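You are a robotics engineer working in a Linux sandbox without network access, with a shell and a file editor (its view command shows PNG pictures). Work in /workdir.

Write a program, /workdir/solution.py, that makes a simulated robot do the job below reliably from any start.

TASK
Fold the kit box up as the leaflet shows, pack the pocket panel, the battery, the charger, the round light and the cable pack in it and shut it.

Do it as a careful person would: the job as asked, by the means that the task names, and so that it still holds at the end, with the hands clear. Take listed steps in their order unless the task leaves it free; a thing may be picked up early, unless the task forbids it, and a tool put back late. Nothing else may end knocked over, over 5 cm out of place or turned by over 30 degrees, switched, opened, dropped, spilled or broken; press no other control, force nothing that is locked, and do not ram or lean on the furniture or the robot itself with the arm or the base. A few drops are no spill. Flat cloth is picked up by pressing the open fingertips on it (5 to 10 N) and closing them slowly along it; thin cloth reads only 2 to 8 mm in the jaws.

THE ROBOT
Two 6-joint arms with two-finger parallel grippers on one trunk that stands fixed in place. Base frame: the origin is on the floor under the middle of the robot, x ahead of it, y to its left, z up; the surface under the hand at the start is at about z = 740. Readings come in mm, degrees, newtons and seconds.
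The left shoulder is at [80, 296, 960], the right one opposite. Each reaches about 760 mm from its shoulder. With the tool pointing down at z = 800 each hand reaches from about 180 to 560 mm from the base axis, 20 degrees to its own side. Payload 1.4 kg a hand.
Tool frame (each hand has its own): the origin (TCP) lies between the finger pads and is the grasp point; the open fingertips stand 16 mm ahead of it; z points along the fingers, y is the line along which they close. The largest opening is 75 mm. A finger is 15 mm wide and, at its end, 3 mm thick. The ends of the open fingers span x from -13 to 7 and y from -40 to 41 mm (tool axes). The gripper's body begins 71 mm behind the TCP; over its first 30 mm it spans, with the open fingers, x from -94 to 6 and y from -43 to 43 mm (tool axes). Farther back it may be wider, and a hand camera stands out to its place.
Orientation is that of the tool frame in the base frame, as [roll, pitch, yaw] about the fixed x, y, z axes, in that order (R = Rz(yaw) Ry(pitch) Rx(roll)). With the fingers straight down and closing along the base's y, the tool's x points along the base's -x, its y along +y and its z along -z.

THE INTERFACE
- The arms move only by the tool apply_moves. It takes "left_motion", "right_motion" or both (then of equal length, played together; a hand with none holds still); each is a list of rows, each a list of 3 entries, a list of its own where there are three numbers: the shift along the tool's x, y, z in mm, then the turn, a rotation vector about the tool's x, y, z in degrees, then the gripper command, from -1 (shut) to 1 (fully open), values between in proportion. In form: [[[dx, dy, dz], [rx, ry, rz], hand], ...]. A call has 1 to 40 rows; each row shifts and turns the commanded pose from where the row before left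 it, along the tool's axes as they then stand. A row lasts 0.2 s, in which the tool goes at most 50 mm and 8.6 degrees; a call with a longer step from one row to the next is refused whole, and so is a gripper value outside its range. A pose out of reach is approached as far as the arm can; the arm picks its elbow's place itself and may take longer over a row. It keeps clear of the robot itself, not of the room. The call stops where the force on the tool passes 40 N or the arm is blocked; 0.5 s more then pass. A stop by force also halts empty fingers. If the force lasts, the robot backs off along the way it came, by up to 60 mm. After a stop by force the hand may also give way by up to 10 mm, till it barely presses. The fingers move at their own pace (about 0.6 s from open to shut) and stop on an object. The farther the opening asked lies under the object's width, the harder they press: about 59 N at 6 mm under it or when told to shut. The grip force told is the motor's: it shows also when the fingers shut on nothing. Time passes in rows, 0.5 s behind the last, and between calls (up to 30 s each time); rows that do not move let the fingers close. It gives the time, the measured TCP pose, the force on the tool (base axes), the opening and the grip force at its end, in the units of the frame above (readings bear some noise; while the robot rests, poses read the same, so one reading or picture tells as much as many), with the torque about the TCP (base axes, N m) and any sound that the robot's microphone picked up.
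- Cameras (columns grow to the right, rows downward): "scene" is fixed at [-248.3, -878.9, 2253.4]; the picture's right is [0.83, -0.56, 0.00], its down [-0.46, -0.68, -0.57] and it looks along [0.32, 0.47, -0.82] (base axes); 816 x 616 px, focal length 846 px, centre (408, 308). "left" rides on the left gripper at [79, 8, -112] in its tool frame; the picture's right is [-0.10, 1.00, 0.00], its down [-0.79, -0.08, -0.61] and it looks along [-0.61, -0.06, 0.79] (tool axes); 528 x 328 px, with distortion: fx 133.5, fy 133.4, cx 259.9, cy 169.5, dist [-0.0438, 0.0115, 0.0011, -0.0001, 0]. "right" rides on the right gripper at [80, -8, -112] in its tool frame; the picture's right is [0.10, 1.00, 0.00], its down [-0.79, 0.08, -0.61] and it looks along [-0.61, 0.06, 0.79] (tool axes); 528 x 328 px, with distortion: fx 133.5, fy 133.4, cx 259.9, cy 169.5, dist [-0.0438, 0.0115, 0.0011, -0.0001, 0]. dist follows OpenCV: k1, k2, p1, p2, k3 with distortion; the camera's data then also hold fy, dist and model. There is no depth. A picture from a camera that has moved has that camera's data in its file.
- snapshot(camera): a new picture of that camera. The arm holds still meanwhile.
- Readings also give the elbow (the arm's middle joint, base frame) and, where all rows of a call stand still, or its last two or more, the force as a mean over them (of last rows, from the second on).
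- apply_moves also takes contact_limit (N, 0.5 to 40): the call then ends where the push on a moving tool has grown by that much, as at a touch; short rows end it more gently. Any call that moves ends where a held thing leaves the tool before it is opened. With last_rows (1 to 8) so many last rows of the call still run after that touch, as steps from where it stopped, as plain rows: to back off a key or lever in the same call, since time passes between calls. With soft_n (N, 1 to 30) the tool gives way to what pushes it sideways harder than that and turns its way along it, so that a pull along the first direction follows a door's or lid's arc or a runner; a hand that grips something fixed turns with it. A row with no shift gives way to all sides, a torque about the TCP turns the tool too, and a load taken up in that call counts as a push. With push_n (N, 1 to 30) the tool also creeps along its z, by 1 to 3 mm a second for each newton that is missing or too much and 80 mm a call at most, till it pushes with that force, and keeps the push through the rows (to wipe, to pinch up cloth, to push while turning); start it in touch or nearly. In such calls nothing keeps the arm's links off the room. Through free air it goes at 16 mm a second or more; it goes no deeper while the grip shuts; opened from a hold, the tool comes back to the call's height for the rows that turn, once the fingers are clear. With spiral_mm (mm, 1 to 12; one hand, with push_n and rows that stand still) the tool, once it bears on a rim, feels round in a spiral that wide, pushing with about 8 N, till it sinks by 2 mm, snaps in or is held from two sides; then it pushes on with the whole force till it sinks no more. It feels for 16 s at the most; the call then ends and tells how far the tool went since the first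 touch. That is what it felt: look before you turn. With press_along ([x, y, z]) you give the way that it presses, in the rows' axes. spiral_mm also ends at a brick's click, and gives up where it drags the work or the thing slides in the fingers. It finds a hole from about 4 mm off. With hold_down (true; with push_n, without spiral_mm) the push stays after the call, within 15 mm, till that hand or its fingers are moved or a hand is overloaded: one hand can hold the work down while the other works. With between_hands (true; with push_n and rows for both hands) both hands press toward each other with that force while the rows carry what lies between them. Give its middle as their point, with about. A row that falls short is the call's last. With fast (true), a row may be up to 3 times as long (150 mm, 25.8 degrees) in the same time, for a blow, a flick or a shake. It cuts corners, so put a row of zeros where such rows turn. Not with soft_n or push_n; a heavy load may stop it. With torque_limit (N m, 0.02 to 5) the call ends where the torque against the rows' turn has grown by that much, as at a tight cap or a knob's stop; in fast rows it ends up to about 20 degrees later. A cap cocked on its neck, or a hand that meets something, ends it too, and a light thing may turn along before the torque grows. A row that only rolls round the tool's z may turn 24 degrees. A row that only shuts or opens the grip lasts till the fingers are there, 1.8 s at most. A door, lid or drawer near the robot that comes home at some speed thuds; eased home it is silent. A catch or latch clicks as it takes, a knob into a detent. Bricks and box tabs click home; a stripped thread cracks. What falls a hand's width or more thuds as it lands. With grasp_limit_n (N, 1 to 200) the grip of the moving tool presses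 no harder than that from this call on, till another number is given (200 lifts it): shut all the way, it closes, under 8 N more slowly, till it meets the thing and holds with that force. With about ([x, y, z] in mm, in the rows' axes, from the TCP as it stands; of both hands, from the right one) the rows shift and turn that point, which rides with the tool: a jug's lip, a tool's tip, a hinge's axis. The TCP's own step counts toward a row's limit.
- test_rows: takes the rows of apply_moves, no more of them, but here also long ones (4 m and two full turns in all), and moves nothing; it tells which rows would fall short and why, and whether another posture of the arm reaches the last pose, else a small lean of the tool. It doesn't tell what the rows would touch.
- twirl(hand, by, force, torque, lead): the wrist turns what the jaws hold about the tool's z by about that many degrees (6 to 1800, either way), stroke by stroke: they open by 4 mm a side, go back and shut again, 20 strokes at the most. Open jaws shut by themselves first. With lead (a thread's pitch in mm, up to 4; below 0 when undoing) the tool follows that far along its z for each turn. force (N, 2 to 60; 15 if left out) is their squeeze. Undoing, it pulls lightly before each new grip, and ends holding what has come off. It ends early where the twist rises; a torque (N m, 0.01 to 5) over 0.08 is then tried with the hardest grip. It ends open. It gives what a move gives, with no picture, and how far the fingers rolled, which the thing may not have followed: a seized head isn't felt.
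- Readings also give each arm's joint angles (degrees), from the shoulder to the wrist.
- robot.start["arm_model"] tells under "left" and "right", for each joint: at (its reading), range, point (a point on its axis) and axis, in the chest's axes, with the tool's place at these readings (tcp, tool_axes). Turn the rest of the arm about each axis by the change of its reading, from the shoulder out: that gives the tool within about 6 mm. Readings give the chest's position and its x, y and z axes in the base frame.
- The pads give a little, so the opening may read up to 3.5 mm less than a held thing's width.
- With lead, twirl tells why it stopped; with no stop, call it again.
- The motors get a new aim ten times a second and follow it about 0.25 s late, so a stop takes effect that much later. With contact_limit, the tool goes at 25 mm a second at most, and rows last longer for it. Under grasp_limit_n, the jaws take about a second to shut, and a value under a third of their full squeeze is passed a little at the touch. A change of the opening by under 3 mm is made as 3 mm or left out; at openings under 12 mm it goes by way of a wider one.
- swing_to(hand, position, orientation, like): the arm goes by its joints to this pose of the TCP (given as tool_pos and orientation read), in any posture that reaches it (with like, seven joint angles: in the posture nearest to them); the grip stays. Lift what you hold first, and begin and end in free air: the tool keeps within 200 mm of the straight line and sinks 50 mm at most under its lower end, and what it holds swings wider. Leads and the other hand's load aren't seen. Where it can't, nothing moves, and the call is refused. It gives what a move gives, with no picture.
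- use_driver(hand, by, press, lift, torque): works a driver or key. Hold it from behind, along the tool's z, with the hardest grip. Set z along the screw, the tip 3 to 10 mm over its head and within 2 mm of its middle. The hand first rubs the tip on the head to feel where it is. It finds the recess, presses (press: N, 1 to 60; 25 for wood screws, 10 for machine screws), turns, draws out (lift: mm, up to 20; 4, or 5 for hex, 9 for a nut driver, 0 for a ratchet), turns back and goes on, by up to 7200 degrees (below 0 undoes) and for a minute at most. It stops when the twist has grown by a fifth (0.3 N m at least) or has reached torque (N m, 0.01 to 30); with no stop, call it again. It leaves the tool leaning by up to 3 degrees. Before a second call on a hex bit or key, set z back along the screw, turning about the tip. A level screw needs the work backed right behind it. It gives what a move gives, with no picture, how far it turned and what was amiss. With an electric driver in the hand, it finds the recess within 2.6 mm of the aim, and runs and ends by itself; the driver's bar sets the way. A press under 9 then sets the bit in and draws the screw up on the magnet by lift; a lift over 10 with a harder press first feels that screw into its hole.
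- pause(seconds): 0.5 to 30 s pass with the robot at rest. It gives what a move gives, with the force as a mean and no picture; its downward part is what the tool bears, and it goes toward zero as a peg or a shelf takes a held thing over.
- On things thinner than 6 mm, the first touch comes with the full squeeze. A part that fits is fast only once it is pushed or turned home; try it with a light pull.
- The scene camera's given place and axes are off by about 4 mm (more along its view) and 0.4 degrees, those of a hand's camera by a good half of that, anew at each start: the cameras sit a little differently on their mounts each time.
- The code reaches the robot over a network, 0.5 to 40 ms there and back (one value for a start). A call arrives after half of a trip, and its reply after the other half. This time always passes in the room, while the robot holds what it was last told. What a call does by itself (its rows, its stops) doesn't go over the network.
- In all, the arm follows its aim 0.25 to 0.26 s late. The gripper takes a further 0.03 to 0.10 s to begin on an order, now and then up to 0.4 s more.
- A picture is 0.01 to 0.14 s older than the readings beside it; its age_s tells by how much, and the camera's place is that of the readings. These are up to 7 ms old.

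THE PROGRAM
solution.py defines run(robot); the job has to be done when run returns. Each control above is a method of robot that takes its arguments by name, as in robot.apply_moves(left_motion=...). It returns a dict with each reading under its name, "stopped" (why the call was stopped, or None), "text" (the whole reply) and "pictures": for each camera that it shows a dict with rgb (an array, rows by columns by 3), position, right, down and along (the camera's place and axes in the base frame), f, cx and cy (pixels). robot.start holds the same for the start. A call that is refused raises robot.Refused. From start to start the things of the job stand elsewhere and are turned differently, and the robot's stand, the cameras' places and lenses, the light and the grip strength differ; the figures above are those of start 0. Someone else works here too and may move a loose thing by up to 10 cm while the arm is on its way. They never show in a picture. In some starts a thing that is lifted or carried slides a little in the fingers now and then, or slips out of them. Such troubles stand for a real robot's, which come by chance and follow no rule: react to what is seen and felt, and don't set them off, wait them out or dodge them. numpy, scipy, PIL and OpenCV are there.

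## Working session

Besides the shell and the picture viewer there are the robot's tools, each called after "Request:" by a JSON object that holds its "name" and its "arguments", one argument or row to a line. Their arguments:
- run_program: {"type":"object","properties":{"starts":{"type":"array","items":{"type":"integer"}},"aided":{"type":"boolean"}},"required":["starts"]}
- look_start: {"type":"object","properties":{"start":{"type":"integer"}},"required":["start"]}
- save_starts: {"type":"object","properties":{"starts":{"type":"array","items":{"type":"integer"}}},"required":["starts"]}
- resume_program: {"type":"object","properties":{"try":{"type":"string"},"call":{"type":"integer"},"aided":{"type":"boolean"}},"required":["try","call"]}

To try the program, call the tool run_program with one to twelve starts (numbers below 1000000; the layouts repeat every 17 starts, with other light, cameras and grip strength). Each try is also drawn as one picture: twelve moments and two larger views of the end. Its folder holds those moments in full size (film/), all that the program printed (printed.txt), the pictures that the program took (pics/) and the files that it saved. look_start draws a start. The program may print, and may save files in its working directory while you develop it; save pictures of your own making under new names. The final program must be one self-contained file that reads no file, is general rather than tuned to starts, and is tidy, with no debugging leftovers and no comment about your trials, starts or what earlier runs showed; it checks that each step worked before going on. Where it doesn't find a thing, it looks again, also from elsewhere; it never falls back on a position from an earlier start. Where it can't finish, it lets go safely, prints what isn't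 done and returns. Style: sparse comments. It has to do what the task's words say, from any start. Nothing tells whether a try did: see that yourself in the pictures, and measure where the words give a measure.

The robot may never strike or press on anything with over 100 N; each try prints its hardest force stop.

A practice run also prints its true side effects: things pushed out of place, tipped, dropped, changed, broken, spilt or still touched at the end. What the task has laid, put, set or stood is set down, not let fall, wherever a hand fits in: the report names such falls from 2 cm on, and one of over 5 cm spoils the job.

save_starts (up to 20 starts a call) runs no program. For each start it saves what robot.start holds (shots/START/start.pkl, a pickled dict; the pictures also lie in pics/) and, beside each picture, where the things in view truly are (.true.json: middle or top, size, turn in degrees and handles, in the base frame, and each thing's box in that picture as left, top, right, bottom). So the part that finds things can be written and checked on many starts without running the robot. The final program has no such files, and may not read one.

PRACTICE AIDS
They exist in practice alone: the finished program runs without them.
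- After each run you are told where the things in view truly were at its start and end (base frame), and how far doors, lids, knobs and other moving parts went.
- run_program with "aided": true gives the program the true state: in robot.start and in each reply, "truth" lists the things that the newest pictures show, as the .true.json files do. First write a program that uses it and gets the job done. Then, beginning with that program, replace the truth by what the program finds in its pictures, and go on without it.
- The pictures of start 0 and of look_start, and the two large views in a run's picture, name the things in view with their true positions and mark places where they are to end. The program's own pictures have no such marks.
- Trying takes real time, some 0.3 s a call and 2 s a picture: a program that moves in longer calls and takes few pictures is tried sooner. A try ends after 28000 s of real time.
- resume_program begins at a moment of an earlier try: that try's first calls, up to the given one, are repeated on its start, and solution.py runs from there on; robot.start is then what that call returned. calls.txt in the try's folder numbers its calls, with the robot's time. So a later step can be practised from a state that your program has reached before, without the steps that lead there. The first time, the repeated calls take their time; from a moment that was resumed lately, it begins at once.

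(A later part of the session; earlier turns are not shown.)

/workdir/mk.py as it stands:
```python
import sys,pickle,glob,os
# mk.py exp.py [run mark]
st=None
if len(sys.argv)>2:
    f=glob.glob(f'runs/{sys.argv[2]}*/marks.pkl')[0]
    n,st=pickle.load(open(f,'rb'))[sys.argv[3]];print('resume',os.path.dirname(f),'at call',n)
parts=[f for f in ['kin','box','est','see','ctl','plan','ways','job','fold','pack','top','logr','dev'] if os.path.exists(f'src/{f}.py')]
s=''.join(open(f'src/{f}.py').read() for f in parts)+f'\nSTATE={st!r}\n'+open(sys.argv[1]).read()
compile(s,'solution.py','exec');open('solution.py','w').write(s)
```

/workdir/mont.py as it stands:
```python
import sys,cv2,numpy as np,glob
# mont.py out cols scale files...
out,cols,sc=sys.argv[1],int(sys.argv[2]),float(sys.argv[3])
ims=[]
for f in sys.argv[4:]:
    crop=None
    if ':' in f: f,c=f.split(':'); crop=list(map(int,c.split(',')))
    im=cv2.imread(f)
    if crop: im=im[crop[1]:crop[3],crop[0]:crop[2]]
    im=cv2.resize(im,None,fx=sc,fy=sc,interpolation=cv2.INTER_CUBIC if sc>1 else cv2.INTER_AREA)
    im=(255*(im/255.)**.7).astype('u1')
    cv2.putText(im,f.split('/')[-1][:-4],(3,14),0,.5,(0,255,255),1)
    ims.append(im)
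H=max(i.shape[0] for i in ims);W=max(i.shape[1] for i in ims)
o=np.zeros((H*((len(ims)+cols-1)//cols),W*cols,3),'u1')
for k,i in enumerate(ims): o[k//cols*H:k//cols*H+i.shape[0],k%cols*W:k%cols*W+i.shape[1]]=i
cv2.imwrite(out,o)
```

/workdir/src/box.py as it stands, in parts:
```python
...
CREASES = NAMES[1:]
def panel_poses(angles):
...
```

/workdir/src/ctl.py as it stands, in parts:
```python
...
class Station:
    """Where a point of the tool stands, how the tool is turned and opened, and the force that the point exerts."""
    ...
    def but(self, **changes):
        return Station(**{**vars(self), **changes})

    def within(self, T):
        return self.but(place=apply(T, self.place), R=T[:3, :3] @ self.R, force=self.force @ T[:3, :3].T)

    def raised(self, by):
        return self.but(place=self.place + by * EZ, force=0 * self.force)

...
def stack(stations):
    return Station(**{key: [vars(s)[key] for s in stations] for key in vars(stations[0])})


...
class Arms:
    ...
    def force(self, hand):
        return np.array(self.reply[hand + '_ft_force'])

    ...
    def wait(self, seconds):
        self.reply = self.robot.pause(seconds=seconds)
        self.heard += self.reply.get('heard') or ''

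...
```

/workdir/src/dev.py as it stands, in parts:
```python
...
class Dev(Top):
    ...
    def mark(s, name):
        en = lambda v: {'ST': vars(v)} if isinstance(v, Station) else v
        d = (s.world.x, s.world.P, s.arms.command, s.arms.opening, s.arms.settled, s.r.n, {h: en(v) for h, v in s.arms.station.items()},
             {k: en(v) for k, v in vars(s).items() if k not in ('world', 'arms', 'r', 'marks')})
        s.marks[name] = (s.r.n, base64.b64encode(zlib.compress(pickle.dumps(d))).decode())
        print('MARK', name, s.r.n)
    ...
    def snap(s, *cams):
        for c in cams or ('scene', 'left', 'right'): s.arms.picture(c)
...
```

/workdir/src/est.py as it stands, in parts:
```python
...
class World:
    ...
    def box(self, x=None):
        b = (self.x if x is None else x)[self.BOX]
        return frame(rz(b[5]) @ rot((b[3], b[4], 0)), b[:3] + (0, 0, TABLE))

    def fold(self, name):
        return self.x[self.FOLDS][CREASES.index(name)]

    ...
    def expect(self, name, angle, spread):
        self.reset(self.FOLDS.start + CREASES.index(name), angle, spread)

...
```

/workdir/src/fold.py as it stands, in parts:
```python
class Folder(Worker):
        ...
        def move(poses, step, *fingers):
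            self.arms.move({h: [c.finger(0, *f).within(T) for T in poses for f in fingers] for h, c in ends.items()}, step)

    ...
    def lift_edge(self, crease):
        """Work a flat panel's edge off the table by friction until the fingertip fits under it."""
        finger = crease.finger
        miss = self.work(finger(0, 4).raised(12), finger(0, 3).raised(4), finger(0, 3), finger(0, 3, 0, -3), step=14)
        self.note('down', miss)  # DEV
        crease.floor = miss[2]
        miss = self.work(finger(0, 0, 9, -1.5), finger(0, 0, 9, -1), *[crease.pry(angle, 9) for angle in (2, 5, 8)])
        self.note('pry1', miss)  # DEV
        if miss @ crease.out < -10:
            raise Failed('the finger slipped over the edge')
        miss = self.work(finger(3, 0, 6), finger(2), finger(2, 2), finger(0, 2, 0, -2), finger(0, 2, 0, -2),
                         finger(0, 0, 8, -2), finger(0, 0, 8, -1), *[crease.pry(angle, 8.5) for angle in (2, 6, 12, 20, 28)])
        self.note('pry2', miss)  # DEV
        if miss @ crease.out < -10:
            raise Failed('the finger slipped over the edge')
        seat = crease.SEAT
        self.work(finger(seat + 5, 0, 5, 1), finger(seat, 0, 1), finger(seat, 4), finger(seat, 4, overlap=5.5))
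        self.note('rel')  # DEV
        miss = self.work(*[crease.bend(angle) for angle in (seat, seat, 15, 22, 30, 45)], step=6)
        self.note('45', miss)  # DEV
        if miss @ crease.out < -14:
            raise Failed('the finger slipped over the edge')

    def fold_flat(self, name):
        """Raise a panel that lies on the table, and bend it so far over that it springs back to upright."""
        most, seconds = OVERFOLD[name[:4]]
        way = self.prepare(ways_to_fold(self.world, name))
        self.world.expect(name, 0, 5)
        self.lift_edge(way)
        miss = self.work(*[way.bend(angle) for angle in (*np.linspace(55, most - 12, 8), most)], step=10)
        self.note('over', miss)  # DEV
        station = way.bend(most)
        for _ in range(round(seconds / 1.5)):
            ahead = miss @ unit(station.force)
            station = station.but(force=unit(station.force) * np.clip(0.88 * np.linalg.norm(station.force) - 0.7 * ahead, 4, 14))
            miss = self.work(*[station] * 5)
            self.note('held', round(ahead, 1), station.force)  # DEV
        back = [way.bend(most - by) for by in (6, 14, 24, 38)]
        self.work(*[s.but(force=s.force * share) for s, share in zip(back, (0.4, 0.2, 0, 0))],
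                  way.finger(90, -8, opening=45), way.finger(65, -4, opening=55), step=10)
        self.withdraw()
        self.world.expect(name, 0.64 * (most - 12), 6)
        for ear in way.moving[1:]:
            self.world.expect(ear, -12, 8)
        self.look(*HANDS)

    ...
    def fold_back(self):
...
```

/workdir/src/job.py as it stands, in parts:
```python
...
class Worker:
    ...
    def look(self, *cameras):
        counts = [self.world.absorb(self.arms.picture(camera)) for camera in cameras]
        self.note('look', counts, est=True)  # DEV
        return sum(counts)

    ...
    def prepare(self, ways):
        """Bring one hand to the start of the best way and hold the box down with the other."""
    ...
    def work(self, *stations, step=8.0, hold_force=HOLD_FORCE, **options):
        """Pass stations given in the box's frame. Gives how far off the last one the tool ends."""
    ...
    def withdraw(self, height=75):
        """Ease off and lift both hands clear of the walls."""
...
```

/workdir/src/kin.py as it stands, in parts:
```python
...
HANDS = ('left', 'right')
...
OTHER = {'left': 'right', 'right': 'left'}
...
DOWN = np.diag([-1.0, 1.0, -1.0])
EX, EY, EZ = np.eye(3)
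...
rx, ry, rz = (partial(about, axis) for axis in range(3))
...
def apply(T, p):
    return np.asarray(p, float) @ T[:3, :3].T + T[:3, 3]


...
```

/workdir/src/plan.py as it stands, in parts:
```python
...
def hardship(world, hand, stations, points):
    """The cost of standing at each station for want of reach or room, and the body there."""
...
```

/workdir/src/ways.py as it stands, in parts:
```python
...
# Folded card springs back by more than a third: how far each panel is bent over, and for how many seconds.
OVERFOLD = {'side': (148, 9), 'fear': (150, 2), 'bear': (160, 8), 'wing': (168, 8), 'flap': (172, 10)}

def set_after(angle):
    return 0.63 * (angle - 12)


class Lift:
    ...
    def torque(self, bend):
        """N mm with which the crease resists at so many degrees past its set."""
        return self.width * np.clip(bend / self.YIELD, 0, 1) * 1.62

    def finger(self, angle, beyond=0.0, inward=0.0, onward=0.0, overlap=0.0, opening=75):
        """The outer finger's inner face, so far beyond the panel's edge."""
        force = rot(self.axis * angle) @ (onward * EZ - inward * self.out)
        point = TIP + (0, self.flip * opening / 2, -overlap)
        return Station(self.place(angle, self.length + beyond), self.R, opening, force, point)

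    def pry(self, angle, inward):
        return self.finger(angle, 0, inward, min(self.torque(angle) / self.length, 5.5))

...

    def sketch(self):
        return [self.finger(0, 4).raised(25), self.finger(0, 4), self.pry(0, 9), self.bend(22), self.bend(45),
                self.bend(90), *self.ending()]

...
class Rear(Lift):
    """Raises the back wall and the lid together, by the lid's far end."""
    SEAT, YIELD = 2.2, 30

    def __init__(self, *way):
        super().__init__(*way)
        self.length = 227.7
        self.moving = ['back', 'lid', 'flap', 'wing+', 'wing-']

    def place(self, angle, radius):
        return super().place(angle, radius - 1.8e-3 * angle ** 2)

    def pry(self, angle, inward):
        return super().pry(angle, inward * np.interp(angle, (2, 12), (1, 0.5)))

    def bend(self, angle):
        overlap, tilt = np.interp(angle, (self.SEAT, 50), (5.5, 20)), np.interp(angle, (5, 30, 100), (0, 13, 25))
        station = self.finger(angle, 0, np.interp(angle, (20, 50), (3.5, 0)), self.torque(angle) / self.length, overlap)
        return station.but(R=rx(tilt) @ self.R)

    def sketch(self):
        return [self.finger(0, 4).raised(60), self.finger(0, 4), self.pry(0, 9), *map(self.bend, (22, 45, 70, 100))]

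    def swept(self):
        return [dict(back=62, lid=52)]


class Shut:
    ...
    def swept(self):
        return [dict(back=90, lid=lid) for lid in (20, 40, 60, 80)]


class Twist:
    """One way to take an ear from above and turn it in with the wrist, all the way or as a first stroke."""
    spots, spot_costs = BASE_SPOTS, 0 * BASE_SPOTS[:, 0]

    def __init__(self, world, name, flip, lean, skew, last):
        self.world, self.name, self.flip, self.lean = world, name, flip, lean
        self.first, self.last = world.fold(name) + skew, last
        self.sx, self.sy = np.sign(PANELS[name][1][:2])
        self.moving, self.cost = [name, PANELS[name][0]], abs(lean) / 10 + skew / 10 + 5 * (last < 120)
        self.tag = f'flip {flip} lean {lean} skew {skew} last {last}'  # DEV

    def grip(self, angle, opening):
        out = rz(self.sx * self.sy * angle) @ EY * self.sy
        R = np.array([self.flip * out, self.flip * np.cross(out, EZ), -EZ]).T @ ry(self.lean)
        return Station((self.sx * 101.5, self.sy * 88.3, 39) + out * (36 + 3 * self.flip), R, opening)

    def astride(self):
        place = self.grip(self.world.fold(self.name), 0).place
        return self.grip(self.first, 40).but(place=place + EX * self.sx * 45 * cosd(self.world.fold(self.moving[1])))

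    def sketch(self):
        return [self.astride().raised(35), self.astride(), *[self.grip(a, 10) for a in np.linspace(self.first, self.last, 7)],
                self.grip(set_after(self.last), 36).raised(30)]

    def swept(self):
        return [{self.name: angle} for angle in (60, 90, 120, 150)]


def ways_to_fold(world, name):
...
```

View /workdir/tmp/m.png

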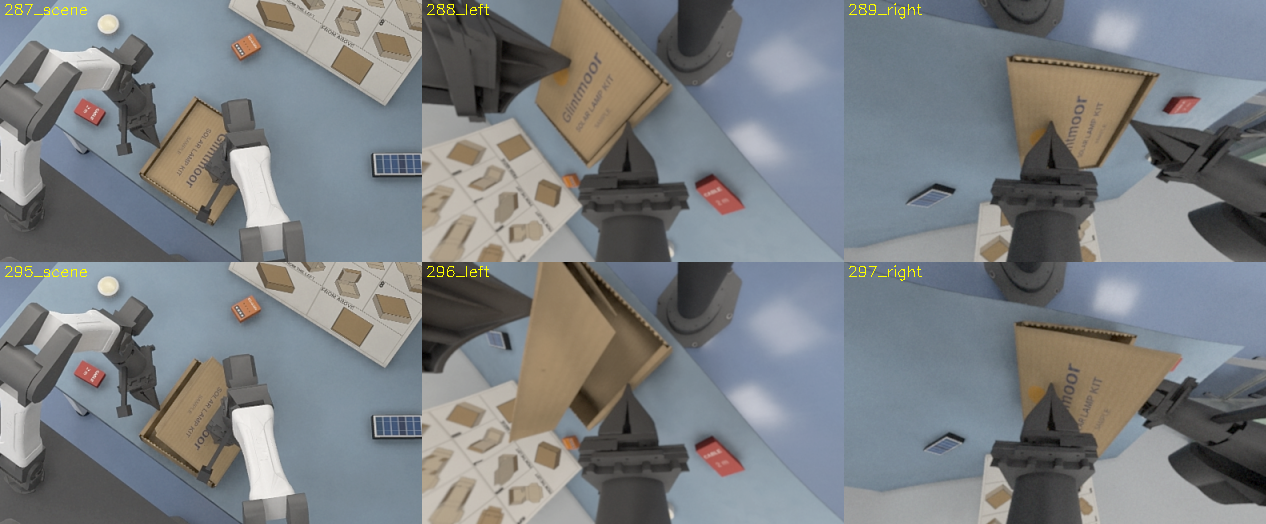

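```bash
cd /workdir && python3 - <<'E'
s=open('src/ways.py').read()
s=s.replace("'wing': (168, 8), 'flap': (172, 10)","'wing': (158, 8), 'flap': (108, 6)")
s=s.replace('''    def sketch(self):
        return [self.push(self.back, self.lid, gap=20), self.push(70, self.lid, 5), self.push(90, 40, 8), self.push(90, 90, 14)]
''','''    def sketch(self):
        return [self.push(self.back, self.lid, gap=20), self.push(70, self.lid, 3), self.push(90, 40, 4), self.push(90, 90, 8)]
''').replace("for lid in (20, 40, 60, 80)]","for lid in (30, 45)]")
s=s.replace('''class Twist:''','''class Tuck:
    """One way to push the lid's flap in behind the front wall with the shut fingertips."""

    def __init__(self, along, flip, lean):
        self.along, self.R, self.cost = along, rx(-55) @ ry(lean) @ rz(90 + 90 * flip) @ DOWN, abs(lean) / 10 + abs(along) / 30

    def push(self, back, lid, flap, force=0.0, gap=0.0):
        T = panel_poses([{'back': back, 'lid': lid, 'flap': flap}.get(name, 0) for name in CREASES])['flap']
        return Station(apply(T, (self.along, -340, -2 - gap)), self.R, 0, force * rx(-back - lid) @ EY)

    def press(self, height, force=0.0):
        return Station((self.along, 62, 57 + height), rx(25) @ self.R, 0, -force * EZ)


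class Twist:''')
open('src/ways.py','w').write(s)
s=open('src/fold.py').read()
s=s.replace("way.finger(90, -8, opening=45), way.finger(65, -4, opening=55)","way.finger(set_after(most), -8, opening=55), way.finger(set_after(most) - 25, -2, opening=60)")
s+='''
    def push_back_wall(self):
        way = self.prepare(ways_to_fold(self.world, 'lid'))
        miss = self.work(*[way.push(way.back + t * (90 - way.back), way.lid + t * 5, t * 4.5) for t in np.linspace(0, 1, 5)], hold_force=18)
        self.note('upright', miss)  # DEV
        return way

    def crease_back(self):
        way = self.push_back_wall()
        self.arms.wait(5)
        self.work(way.push(70, way.lid, 1.5), way.push(50, way.lid), way.push(45, way.lid, gap=20), hold_force=18)
        self.withdraw()
        self.world.expect('back', 47, 5)
        self.world.expect('lid', way.lid, 3)
        self.look(*HANDS, 'scene')
'''
open('src/fold.py','w').write(s)
E
cat > exp/f1.py <<'E'
def main(d):
    d.fold_flat('flap');d.mark('flap');d.fold_back();d.mark('raised');d.crease_back();d.mark('back')
    w,a=d.world,d.arms
    way=d.push_back_wall();h2=OTHER[d.hand];box=w.box()
    tk=[Tuck(*x) for x in product((-30,0,30),(-1,1),(0,-15,15,-30,30))]
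    st=stack([stack([t.push(90,66,60,0,35),t.push(88,68,112,5),t.push(88,79,112,5),t.press(30),t.press(0,5)]) for t in tk]).within(box)
    c=hardship(w,h2,st,d.things)[0].max(1)+[t.cost for t in tk];t=tk[c.argmin()];print(c.min(),t.along)
    up=d.hold.raised(8)
    a.move({h2:[d.hold,up,up.but(place=up.place+box[:3,1]*50)]});d.hold=None;d.note('left')
    a.move({h2:[t.push(90,66,60,0,45).within(box)]},25)
    m=d.work(way.push(90,50,4),way.push(90,66,3.5));d.note('66',m)
    w.expect('back',89,2);w.expect('lid',66,5);d.look(*HANDS,'scene');d.mark('half')
    l=w.fold('lid');f=w.fold('flap');box=w.box()
    for (b_,l_,f_,F,gap),N in [((90,l,f,0,12),3.5),((90,l,f,0.5,0),3.5),((89,68,80,2.5,0),3.5),((89,68,97,4,0),3.5),((88,69,112,5.5,0),3.5),((88,74,112,5.5,0),4),((88,79,112,5.5,0),5),((88,80,95,1,0),6),((88,80,90,0,10),6)]:
        a.move({h2:[t.push(b_,l_,f_,F,gap).within(box)],d.hand:[way.push(90,l_ if F>1 else 66,N,drag=-F/3).within(box)]},6);d.note('tuck',round(l_),round(f_),a.miss(h2),a.miss(d.hand),a.force(h2))
    a.move({h2:[t.push(88,80,90,0,15).raised(35).within(box)],d.hand:[way.push(90,78,0,25).within(box)]});d.note('free')
    d.snap()
    a.move({h2:[s.within(box) for s in (t.press(45),t.press(25,1),t.press(0,2))]},8);d.note('pressed',a.miss(h2),a.force(h2))
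    a.move({h2:[t.press(45).within(box)]});d.note('off');a.wait(20);d.snap();d.note('end')
E
python3 mk.py exp/f1.py 041 wing-
```

```text
resume runs/041_start3 at call 183
```

Request:
{"name": "resume_program", "arguments": {
  "try": "runs/041_start3",
  "call": 183,
  "aided": true
}}

```text
start 3: the program ran to its end; ended at 402 s after 24 calls; force stops 0; side effects: kb box is still touched; picture: runs/047_start3/film.png
truly, at the start (base frame, mm): kit box middle [418.0, 99.0, 741.0], turned 176.0 degrees; pocket panel middle [614.0, -240.0, 748.0], turned 37.0 degrees; kit box inside top [418.0, 97.0, 743.0], turned 176.0 degrees; battery middle [360.0, -354.0, 749.0], turned -117.0 degrees; charger middle [642.0, 182.0, 749.0], turned -112.0 degrees; round light middle [500.0, 467.0, 749.0], turned 55.0 degrees; cable pack middle [312.0, 369.0, 749.0], turned -174.0 degrees; kit box right front ear middle [298.0, 225.0, 741.0], turned to -0.0 degrees (shut 90.0, open 0.0); kit box front wall middle [426.0, 217.0, 741.0], turned to -0.0 degrees (shut 90.0, open 0.0); kit box wall top middle [428.0, 246.0, 741.0], turned to -0.0 degrees (shut 90.0, open 0.0); kit box inner wall middle [430.0, 276.0, 741.0], turned to -0.0 degrees (shut 90.0, open 0.0); kit box right side middle [290.0, 107.0, 741.0], turned to 0.0 degrees (shut 90.0, open 0.0); kit box lid flap middle [395.0, -240.0, 741.0], turned to 0.0 degrees (shut 90.0, open 0.0); kit box left front ear middle [554.0, 207.0, 741.0], turned to -0.0 degrees (shut 90.0, open 0.0); kit box right back ear middle [282.0, -10.0, 741.0], turned to 0.0 degrees (shut 90.0, open 0.0); kit box left side middle [546.0, 90.0, 741.0], turned to 0.0 degrees (shut 90.0, open 0.0)
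truly, at the end (base frame, mm): kit box middle [369.0, 99.0, 741.0], turned -178.0 degrees; pocket panel middle [614.0, -240.0, 748.0], turned 37.0 degrees; kit box inside top [369.0, 98.0, 743.0], turned -178.0 degrees; battery middle [360.0, -354.0, 749.0], turned -117.0 degrees; charger middle [642.0, 182.0, 749.0], turned -112.0 degrees; round light middle [500.0, 467.0, 749.0], turned 55.0 degrees; cable pack middle [312.0, 369.0, 749.0], turned -174.0 degrees; kit box lid middle [378.0, -132.0, 742.0], turned to -0.2 degrees (shut 90.0, open 0.0); kit box right side middle [267.0, 96.0, 768.0], turned to 90.3 degrees (shut 90.0, open 0.0); kit box right lid wing middle [285.0, -139.0, 762.0], turned to 102.5 degrees (shut 90.0, open 0.0); kit box right back ear middle [300.0, 11.0, 768.0], turned to 94.6 degrees (shut 90.0, open 0.0); kit box lid flap middle [382.0, -231.0, 759.0], turned to 53.4 degrees (shut 90.0, open 0.0); kit box back wall middle [373.0, -19.0, 742.0], turned to 0.2 degrees (shut 90.0, open 0.0); kit box inner wall middle [365.0, 184.0, 769.0], turned to 91.2 degrees (shut 90.0, open 0.0); kit box front wall middle [365.0, 191.0, 768.0], turned to 89.5 degrees (shut 90.0, open 0.0); kit box right front ear middle [293.0, 185.0, 768.0], turned to 89.6 degrees (shut 90.0, open 0.0)
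truly, parts that move: kit box right front ear turns from 90 (shut) to 0 (open) degrees: -0 at the start, -0 to 89.6 on the way, 89.6 at the end; kit box front wall turns from 90 (shut) to 0 (open) degrees: -0 at the start, -0 to 89.5 on the way, 89.5 at the end; kit box wall top turns from 90 (shut) to 0 (open) degrees: -0 at the start, -0 to 88 on the way, 88 at the end; kit box inner wall turns from 90 (shut) to 0 (open) degrees: -0 at the start, -0 to 91.2 on the way, 91.2 at the end; kit box right side turns from 90 (shut) to 0 (open) degrees: 0 at the start, 0 to 90.4 on the way, 90.3 at the end; kit box lid flap turns from 90 (shut) to 0 (open) degrees: 0 at the start, 0 to 126.8 on the way, 53.4 at the end; kit box left front ear turns from 90 (shut) to 0 (open) degrees: -0 at the start, -0 to -0 on the way, -0 at the end; kit box right back ear turns from 90 (shut) to 0 (open) degrees: 0 at the start, 0 to 94.7 on the way, 94.6 at the end
```

```bash
cd /workdir && cat runs/047*/out.txt | sed -E 's/(front|top|inner|side.|.ear.|wing.)=[0-9]+~[0-9]+ ?//g' | cut -c1-160; python3 mont.py tmp/m.png 3 0.8 $(ls runs/047*/pics/*.png | tail -6 | sed 's/scene.png/scene.png:150,130,678,458/')
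```

```text
choose flap right [ -50.  -317.7] flip -1 lean 0 cost [ 0.2  0.   0.1 15. ] spot [ -60. -200.]
363s look [223, 188] #186 b369,99,2 lbe=90 llw=102 ls=89 rbe=95 rlw=102 rs=90 | est [368.1  99.2   2.6] 
366s hold [-0.6  0.8  0.5] #187 b369,99,2  F [ 0.4 -0.5 -0.5] w75
368s down [0.2 1.1 0.2] #188 b369,99,2  F [-0.5  0.3  7.4] w75
370s pry1 [ 0.1 -0.5 -2.3] #189 b369,99,2 lf=5 F [ 0.7 -9.7 -3.7] w75
373s pry2 [ 0.5 -0.8 -1.9] #190 b369,99,2 lf=27 F [  1.3 -11.4  -0.8] w75
374s rel #191 b369,99,2 lf=10 F [ 0.1 -0.5  1.2] w75
377s 45 [-0.  -3.1 -0.1] #192 b369,99,2 lf=40 F [ 2.7 -8.   1.3] w75
379s over [ 0.9 13.7 -0.6] #193 b369,99,2 lf=127 F [-2.2 -4.1  0.2] w29
380s held 13.2 [ 0.   3.8 -1.2] #194 b369,99,2 lf=121 F [ 0.6 -2.2  1.8] w29
382s held 9.0 [ 0.   3.8 -1.2] #195 b369,99,2  F [ 0.  -1.3  1.9] w29
384s held 9.0 [ 0.   3.8 -1.2] #196 b369,99,2  F [ 1.1 -2.   1.5] w29
385s held 9.0 [ 0.   3.8 -1.2] #197 b369,99,2  F [ 0.7 -1.2  2. ] w29
390s look [226, 200] #201 b369,99,2 lf=68 | est [367.7 100.    2.6] flap=66~1 
MARK flap 201
choose back right [-30.  -91.5] flip -1 lean 0 cost [ 2.1  0.   1.9 42. ] spot [-30. -30.]
396s look [156, 247] #204 b369,99,2 FW=90 iw=91 rfe=90 wt=88 | est [368.1  99.9   2.6] flap=67~0 
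398s hold [0.3 0.6 0.3] #205 b369,99,2  F [-2.5  0.4  0.7] w75
400s down [1.  6.4 2.9] #206 b369,99,2 lf=50 F [ 2.1  2.  14.5] w74
402s pry1 [ 3.  24.7 -2. ] #207 b369,99,2 lf=53 F [-0.9  0.  -1. ] w75
FAILED the finger slipped over the edge ['fold_back', 'lift_edge']
real 45 cpu 9
```

View /workdir/tmp/m.png

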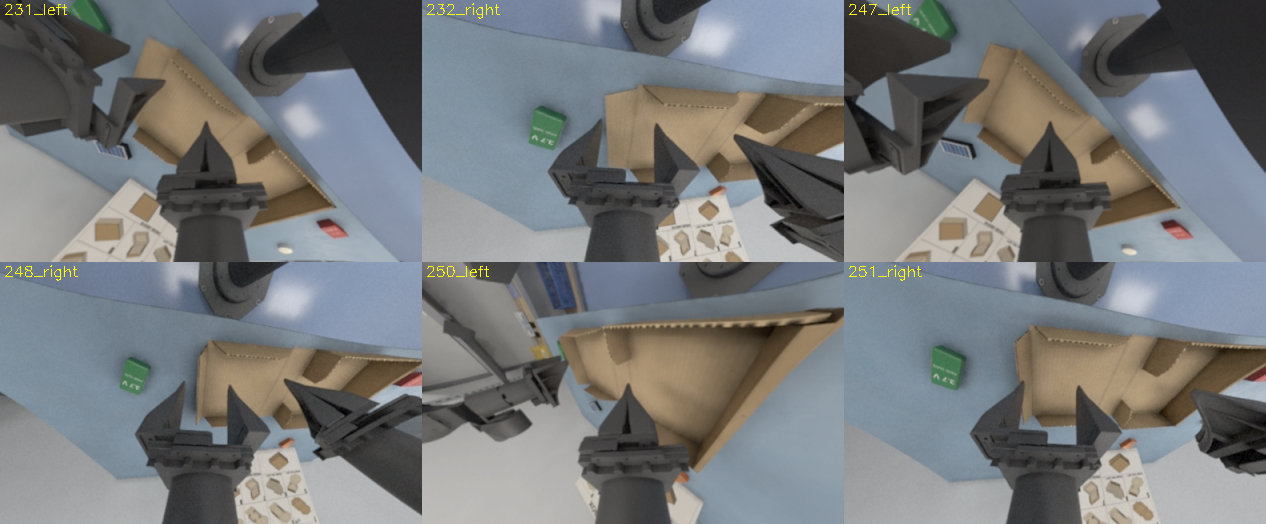

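```bash
cd /workdir && python3 - <<'E'
s=open('src/ways.py').read()
s=s.replace('''    def pry(self, angle, inward):
        return self.finger(angle, 0''','''    def above(self, height):
        return self.finger(0, 3 + height * np.tan(np.radians(self.TILT))).raised(height)

    def pry(self, angle, inward):
        return self.finger(angle, 0''')
s=s.replace("self.finger(0, 4).raised(25), self.finger(0, 4),","self.above(25), self.above(0),").replace("self.finger(0, 4).raised(60), self.finger(0, 4),","self.above(45), self.above(0),")
s=s.replace("SEAT, YIELD = 2.2, 30","TILT, SEAT, YIELD = 30, 2.2, 45").replace("""        overlap, tilt = np.interp(angle, (self.SEAT, 50), (5.5, 20)), np.interp(angle, (5, 30, 100), (0, 13, 25))
        station = self.finger(angle, 0, np.interp(angle, (20, 50), (3.5, 0)), self.torque(angle) / self.length, overlap)
        return station.but(R=rx(tilt) @ self.R)
""","""        inward, overlap = np.interp(angle, (20, 50), (3.5, 0)), np.interp(angle, (self.SEAT, 50), (5.5, 20))
        return self.finger(angle, 0, inward, self.torque(angle) / self.length, overlap)
""")
open('src/ways.py','w').write(s)
s=open('src/fold.py').read()
s=s.replace("finger(0, 4).raised(12), finger(0, 3).raised(4), finger(0, 3), finger","*map(crease.above, (12, 4, 0)), finger")
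s=s.replace("0.7 * ahead, 4, 14)","0.7 * ahead, 3, 14)")
open('src/fold.py','w').write(s)
E
sed -i "s/d.fold_flat('flap');d.mark('flap');//" exp/f1.py; python3 mk.py exp/f1.py 047 flap
```

```text
resume runs/047_start3 at call 201
```

Request:
{"name": "resume_program", "arguments": {
  "try": "runs/047_start3",
  "call": 201,
  "aided": true
}}

```text
start 3: the program ran to its end; ended at 511 s after 57 calls; force stops 0; side effects: kb box lid is still touched; picture: runs/048_start3/film.png
truly, at the start (base frame, mm): kit box middle [418.0, 99.0, 741.0], turned 176.0 degrees; pocket panel middle [614.0, -240.0, 748.0], turned 37.0 degrees; kit box inside top [418.0, 97.0, 743.0], turned 176.0 degrees; battery middle [360.0, -354.0, 749.0], turned -117.0 degrees; charger middle [642.0, 182.0, 749.0], turned -112.0 degrees; round light middle [500.0, 467.0, 749.0], turned 55.0 degrees; cable pack middle [312.0, 369.0, 749.0], turned -174.0 degrees; kit box right front ear middle [298.0, 225.0, 741.0], turned to -0.0 degrees (shut 90.0, open 0.0); kit box front wall middle [426.0, 217.0, 741.0], turned to -0.0 degrees (shut 90.0, open 0.0); kit box wall top middle [428.0, 246.0, 741.0], turned to -0.0 degrees (shut 90.0, open 0.0); kit box inner wall middle [430.0, 276.0, 741.0], turned to -0.0 degrees (shut 90.0, open 0.0); kit box right side middle [290.0, 107.0, 741.0], turned to 0.0 degrees (shut 90.0, open 0.0); kit box lid flap middle [395.0, -240.0, 741.0], turned to 0.0 degrees (shut 90.0, open 0.0); kit box left front ear middle [554.0, 207.0, 741.0], turned to -0.0 degrees (shut 90.0, open 0.0); kit box right back ear middle [282.0, -10.0, 741.0], turned to 0.0 degrees (shut 90.0, open 0.0); kit box left side middle [546.0, 90.0,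 741.0], turned to 0.0 degrees (shut 90.0, open 0.0)
truly, at the end (base frame, mm): kit box middle [358.0, 235.0, 741.0], turned -172.0 degrees; pocket panel middle [614.0, -240.0, 748.0], turned 37.0 degrees; kit box inside top [358.0, 233.0, 743.0], turned -172.0 degrees; battery middle [360.0, -354.0, 749.0], turned -117.0 degrees; charger middle [642.0, 182.0, 749.0], turned -112.0 degrees; round light middle [500.0, 467.0, 749.0], turned 55.0 degrees; cable pack middle [312.0, 369.0, 749.0], turned -174.0 degrees; kit box lid middle [378.0, 89.0, 869.0], turned to 10.7 degrees (shut 90.0, open 0.0); kit box right lid wing middle [284.0, 94.0, 879.0], turned to 102.2 degrees (shut 90.0, open 0.0); kit box back wall middle [372.0, 131.0, 765.0], turned to 59.7 degrees (shut 90.0, open 0.0); kit box right back ear middle [298.0, 140.0, 768.0], turned to 94.3 degrees (shut 90.0, open 0.0); kit box left back ear middle [442.0, 157.0, 768.0], turned to 89.4 degrees (shut 90.0, open 0.0); kit box left lid wing middle [468.0, 119.0, 879.0], turned to 101.6 degrees (shut 90.0, open 0.0); kit box lid flap middle [380.0, 77.0, 965.0], turned to 68.8 degrees (shut 90.0, open 0.0); kit box right side middle [257.0, 221.0, 768.0], turned to 90.2 degrees (shut 90.0, open 0.0); kit box left side middle [459.0, 249.0, 768.0], turned to 89.2 degrees (shut 90.0, open 0.0)
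truly, parts that move: kit box right front ear turns from 90 (shut) to 0 (open) degrees: -0 at the start, -0 to 89.6 on the way, 89.6 at the end; kit box front wall turns from 90 (shut) to 0 (open) degrees: -0 at the start, -0 to 90.5 on the way, 89.5 at the end; kit box wall top turns from 90 (shut) to 0 (open) degrees: -0 at the start, -0 to 88.1 on the way, 87.8 at the end; kit box inner wall turns from 90 (shut) to 0 (open) degrees: -0 at the start, -0 to 91.4 on the way, 91.4 at the end; kit box right side turns from 90 (shut) to 0 (open) degrees: 0 at the start, 0 to 90.3 on the way, 90.2 at the end; kit box lid flap turns from 90 (shut) to 0 (open) degrees: 0 at the start, 0 to 126.8 on the way, 68.8 at the end; kit box left front ear turns from 90 (shut) to 0 (open) degrees: -0 at the start, -0 to -0 on the way, -0 at the end; kit box right back ear turns from 90 (shut) to 0 (open) degrees: 0 at the start, 0 to 94.7 on the way, 94.3 at the end
```

```bash
cd /workdir && cat > sh2.sh <<'E'
cat runs/$1*/out.txt | sed -E 's/(front|top|inner|side.|.ear.|wing.)=[0-9]+~[0-9]+ ?//g' | cut -c1-${2:-160}
E
sh sh2.sh 048; python3 mont.py tmp/m.png 3 0.8 $(ls runs/048*/pics/*.png | tail -6 | sed 's/scene.png/scene.png:150,130,678,458/')
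```

```text
choose back right [-30.  -91.5] flip -1 lean 0 cost [ 2.3  0.   1.9 42. ] spot [-30. -30.]
395s look [162, 314] #204 b369,99,2 FW=90 iw=91 lbe=90 llw=102 ls=89 lf=68 rbe=95 rfe=90 rlw=102 rs=90 wt=88 | est [368.1  99.9   2.5] flap=66~0 
398s hold [0.  0.3 0. ] #205 b369,99,2  F [-1.2 -0.1  0.8] w75
400s down [-0.1 -1.1  1.3] #206 b369,99,2  F [ 2.4 -2.9  9.7] w74
402s pry1 [-0.1  2.4 -2. ] #207 b369,100,2 BW=5 l=5 F [ 0.4 -3.8 -1.7] w75
408s pry2 [ 0.9  4.  -1.7] #208 b369,100,2 BW=18 l=14 F [-1.3 -1.3 -1.9] w75
411s rel #209 b369,100,2 BW=2 l=-1 F [-1.  -0.5  1.2] w75
418s 45 [ 1.   1.1 -1.6] #210 b369,100,2 BW=28 l=22 F [-1.6 -1.6 -1.2] w75
422s 100 [1.4 2.6 0.4] #211 b369,100,2 BW=89 F [-1.5 -2.8 -1.1] w75
434s look [110, 367, 190] #217 b369,100,2 BW=39 l=20 | est [369.  101.    2.4] back=36~1 lid=11~1 flap=66~0 
MARK raised 217
choose lid right -30 flip -1 lean 0 cost [ 0.5  0.   0.5 15. ] spot [-30.  89.]
440s look [177, 0] #220 b369,100,2 l=8 | est [368.9 101.1   2.5] back=36~1 lid=11~1 flap=66~0 
443s hold [-1.8  0.1  0.2] #221 b369,100,2  F [ 0.2 -0.2  0.6] w0
447s upright [0.5 4.6 2.3] #222 b369,100,2 TILT1 BW=90 l=18 F [-3.6 -3.1  0.9] w0
458s look [173, 48, 268] #228 b368,100,2 BW=41 l=8 | est [367.8 101.4   2.6] back=41~1 lid=7~1 flap=66~0 
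MARK back 228
choose lid right -30 flip -1 lean 0 cost [ 0.5  0.   0.5 15. ] spot [-30.  89.]
route cost 12.5
461s look [211, 0] #231 b368,100,2  | est [367.6 101.4   2.7] back=41~1 lid=7~1 flap=66~0 
463s hold [-2.3  1.2 -0.1] #232 b368,100,2  F [-1.1  0.2  1.8] w0
467s upright [1.6 5.9 3.2] #233 b368,100,2 TILT1 BW=90 l=15 F [-1.9 -3.7  0.5] w0
0.0 0
470s left #234 b366,191,3 BW=54 l=10 F [-1.6 -1.6 -0.4] w0
473s 66 [ 3.   2.5 -1.7] #236 b362,213,7 BW=62 F [-2.2 -1.6 -0.1] w0
473s look [0, 0, 0] #239 b362,214,7  | est [367.6 101.4   2.7] back=89~2 lid=66~5 flap=66~0 
MARK half 239
476s tuck 66 66 [-1.2  2.3 -0.1] [ 2.9  3.  -1.5] [0.7 0.3 0.2] #240 b361,215,7  F [-1.4 -1.7 -0.2] w0
477s tuck 66 66 [ 0.   1.7 -0.4] [ 3.   3.1 -1.5] [-1.3 -0.3  1. ] #241 b361,216,7  F [-1.7 -1.4  0.6] w0
478s tuck 68 80 [-0.8  0.6  0.6] [ 4.  -0.2 -2.5] [-0.4  0.6 -0.3] #242 b361,218,7 BW=61 F [-1.3 -1.3 -0.4] w0
479s tuck 68 97 [ 0.1 -0.7  1.2] [ 3.1 -2.8 -3.7] [0.5 0.8 0.7] #243 b361,219,8  F [ 1.4 -0.1  0.1] w0
480s tuck 69 112 [-1.5 -1.6  0.7] [ 2.3 -5.3 -4.2] [1.  0.3 0.6] #244 b361,219,8  F [-1.9 -1.3  0.3] w0
481s tuck 74 112 [-2.3 -3.3  2. ] [ 4.1 -4.9 -4.1] [-2.  -1.2  0.1] #245 b360,224,8  F [-0.7 -2.  -0.5] w0
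482s tuck 79 112 [-2.  -3.9  4.4] [ 6.4 -5.  -4.8] [ 0.  -0.6  1.1] #246 b360,224,8 l=12 F [-2.3 -3.7  1.7] w0
483s tuck 80 95 [-0.4 -0.1  0.6] [ 4.9  3.7 -5.4] [-0.9 -1.3  1.2] #247 b359,226,8 BW=59 F [ 3.2  1.7 -1.9] w0
484s tuck 80 90 [-0.5  0.7  0.7] [ 5.   4.4 -5.3] [-1.2 -1.8  1.5] #248 b359,227,8  F [-1.2 -1.4  0.2] w0
486s free #249 b358,233,8 BW=60 l=11 F [-0.3  1.1 -1.8] w0
489s pressed [-0.7  3.1 -1.7] [0.8 0.2 0.3] #253 b358,234,8  F [ 0.5 -0.5  0.3] w0
490s off #254 b358,235,8  F [ 0.2 -1.   0.1] w0
510s end #258 b358,235,8  F [-0.6 -0.9 -0.3] w0
real 233 cpu 11
```

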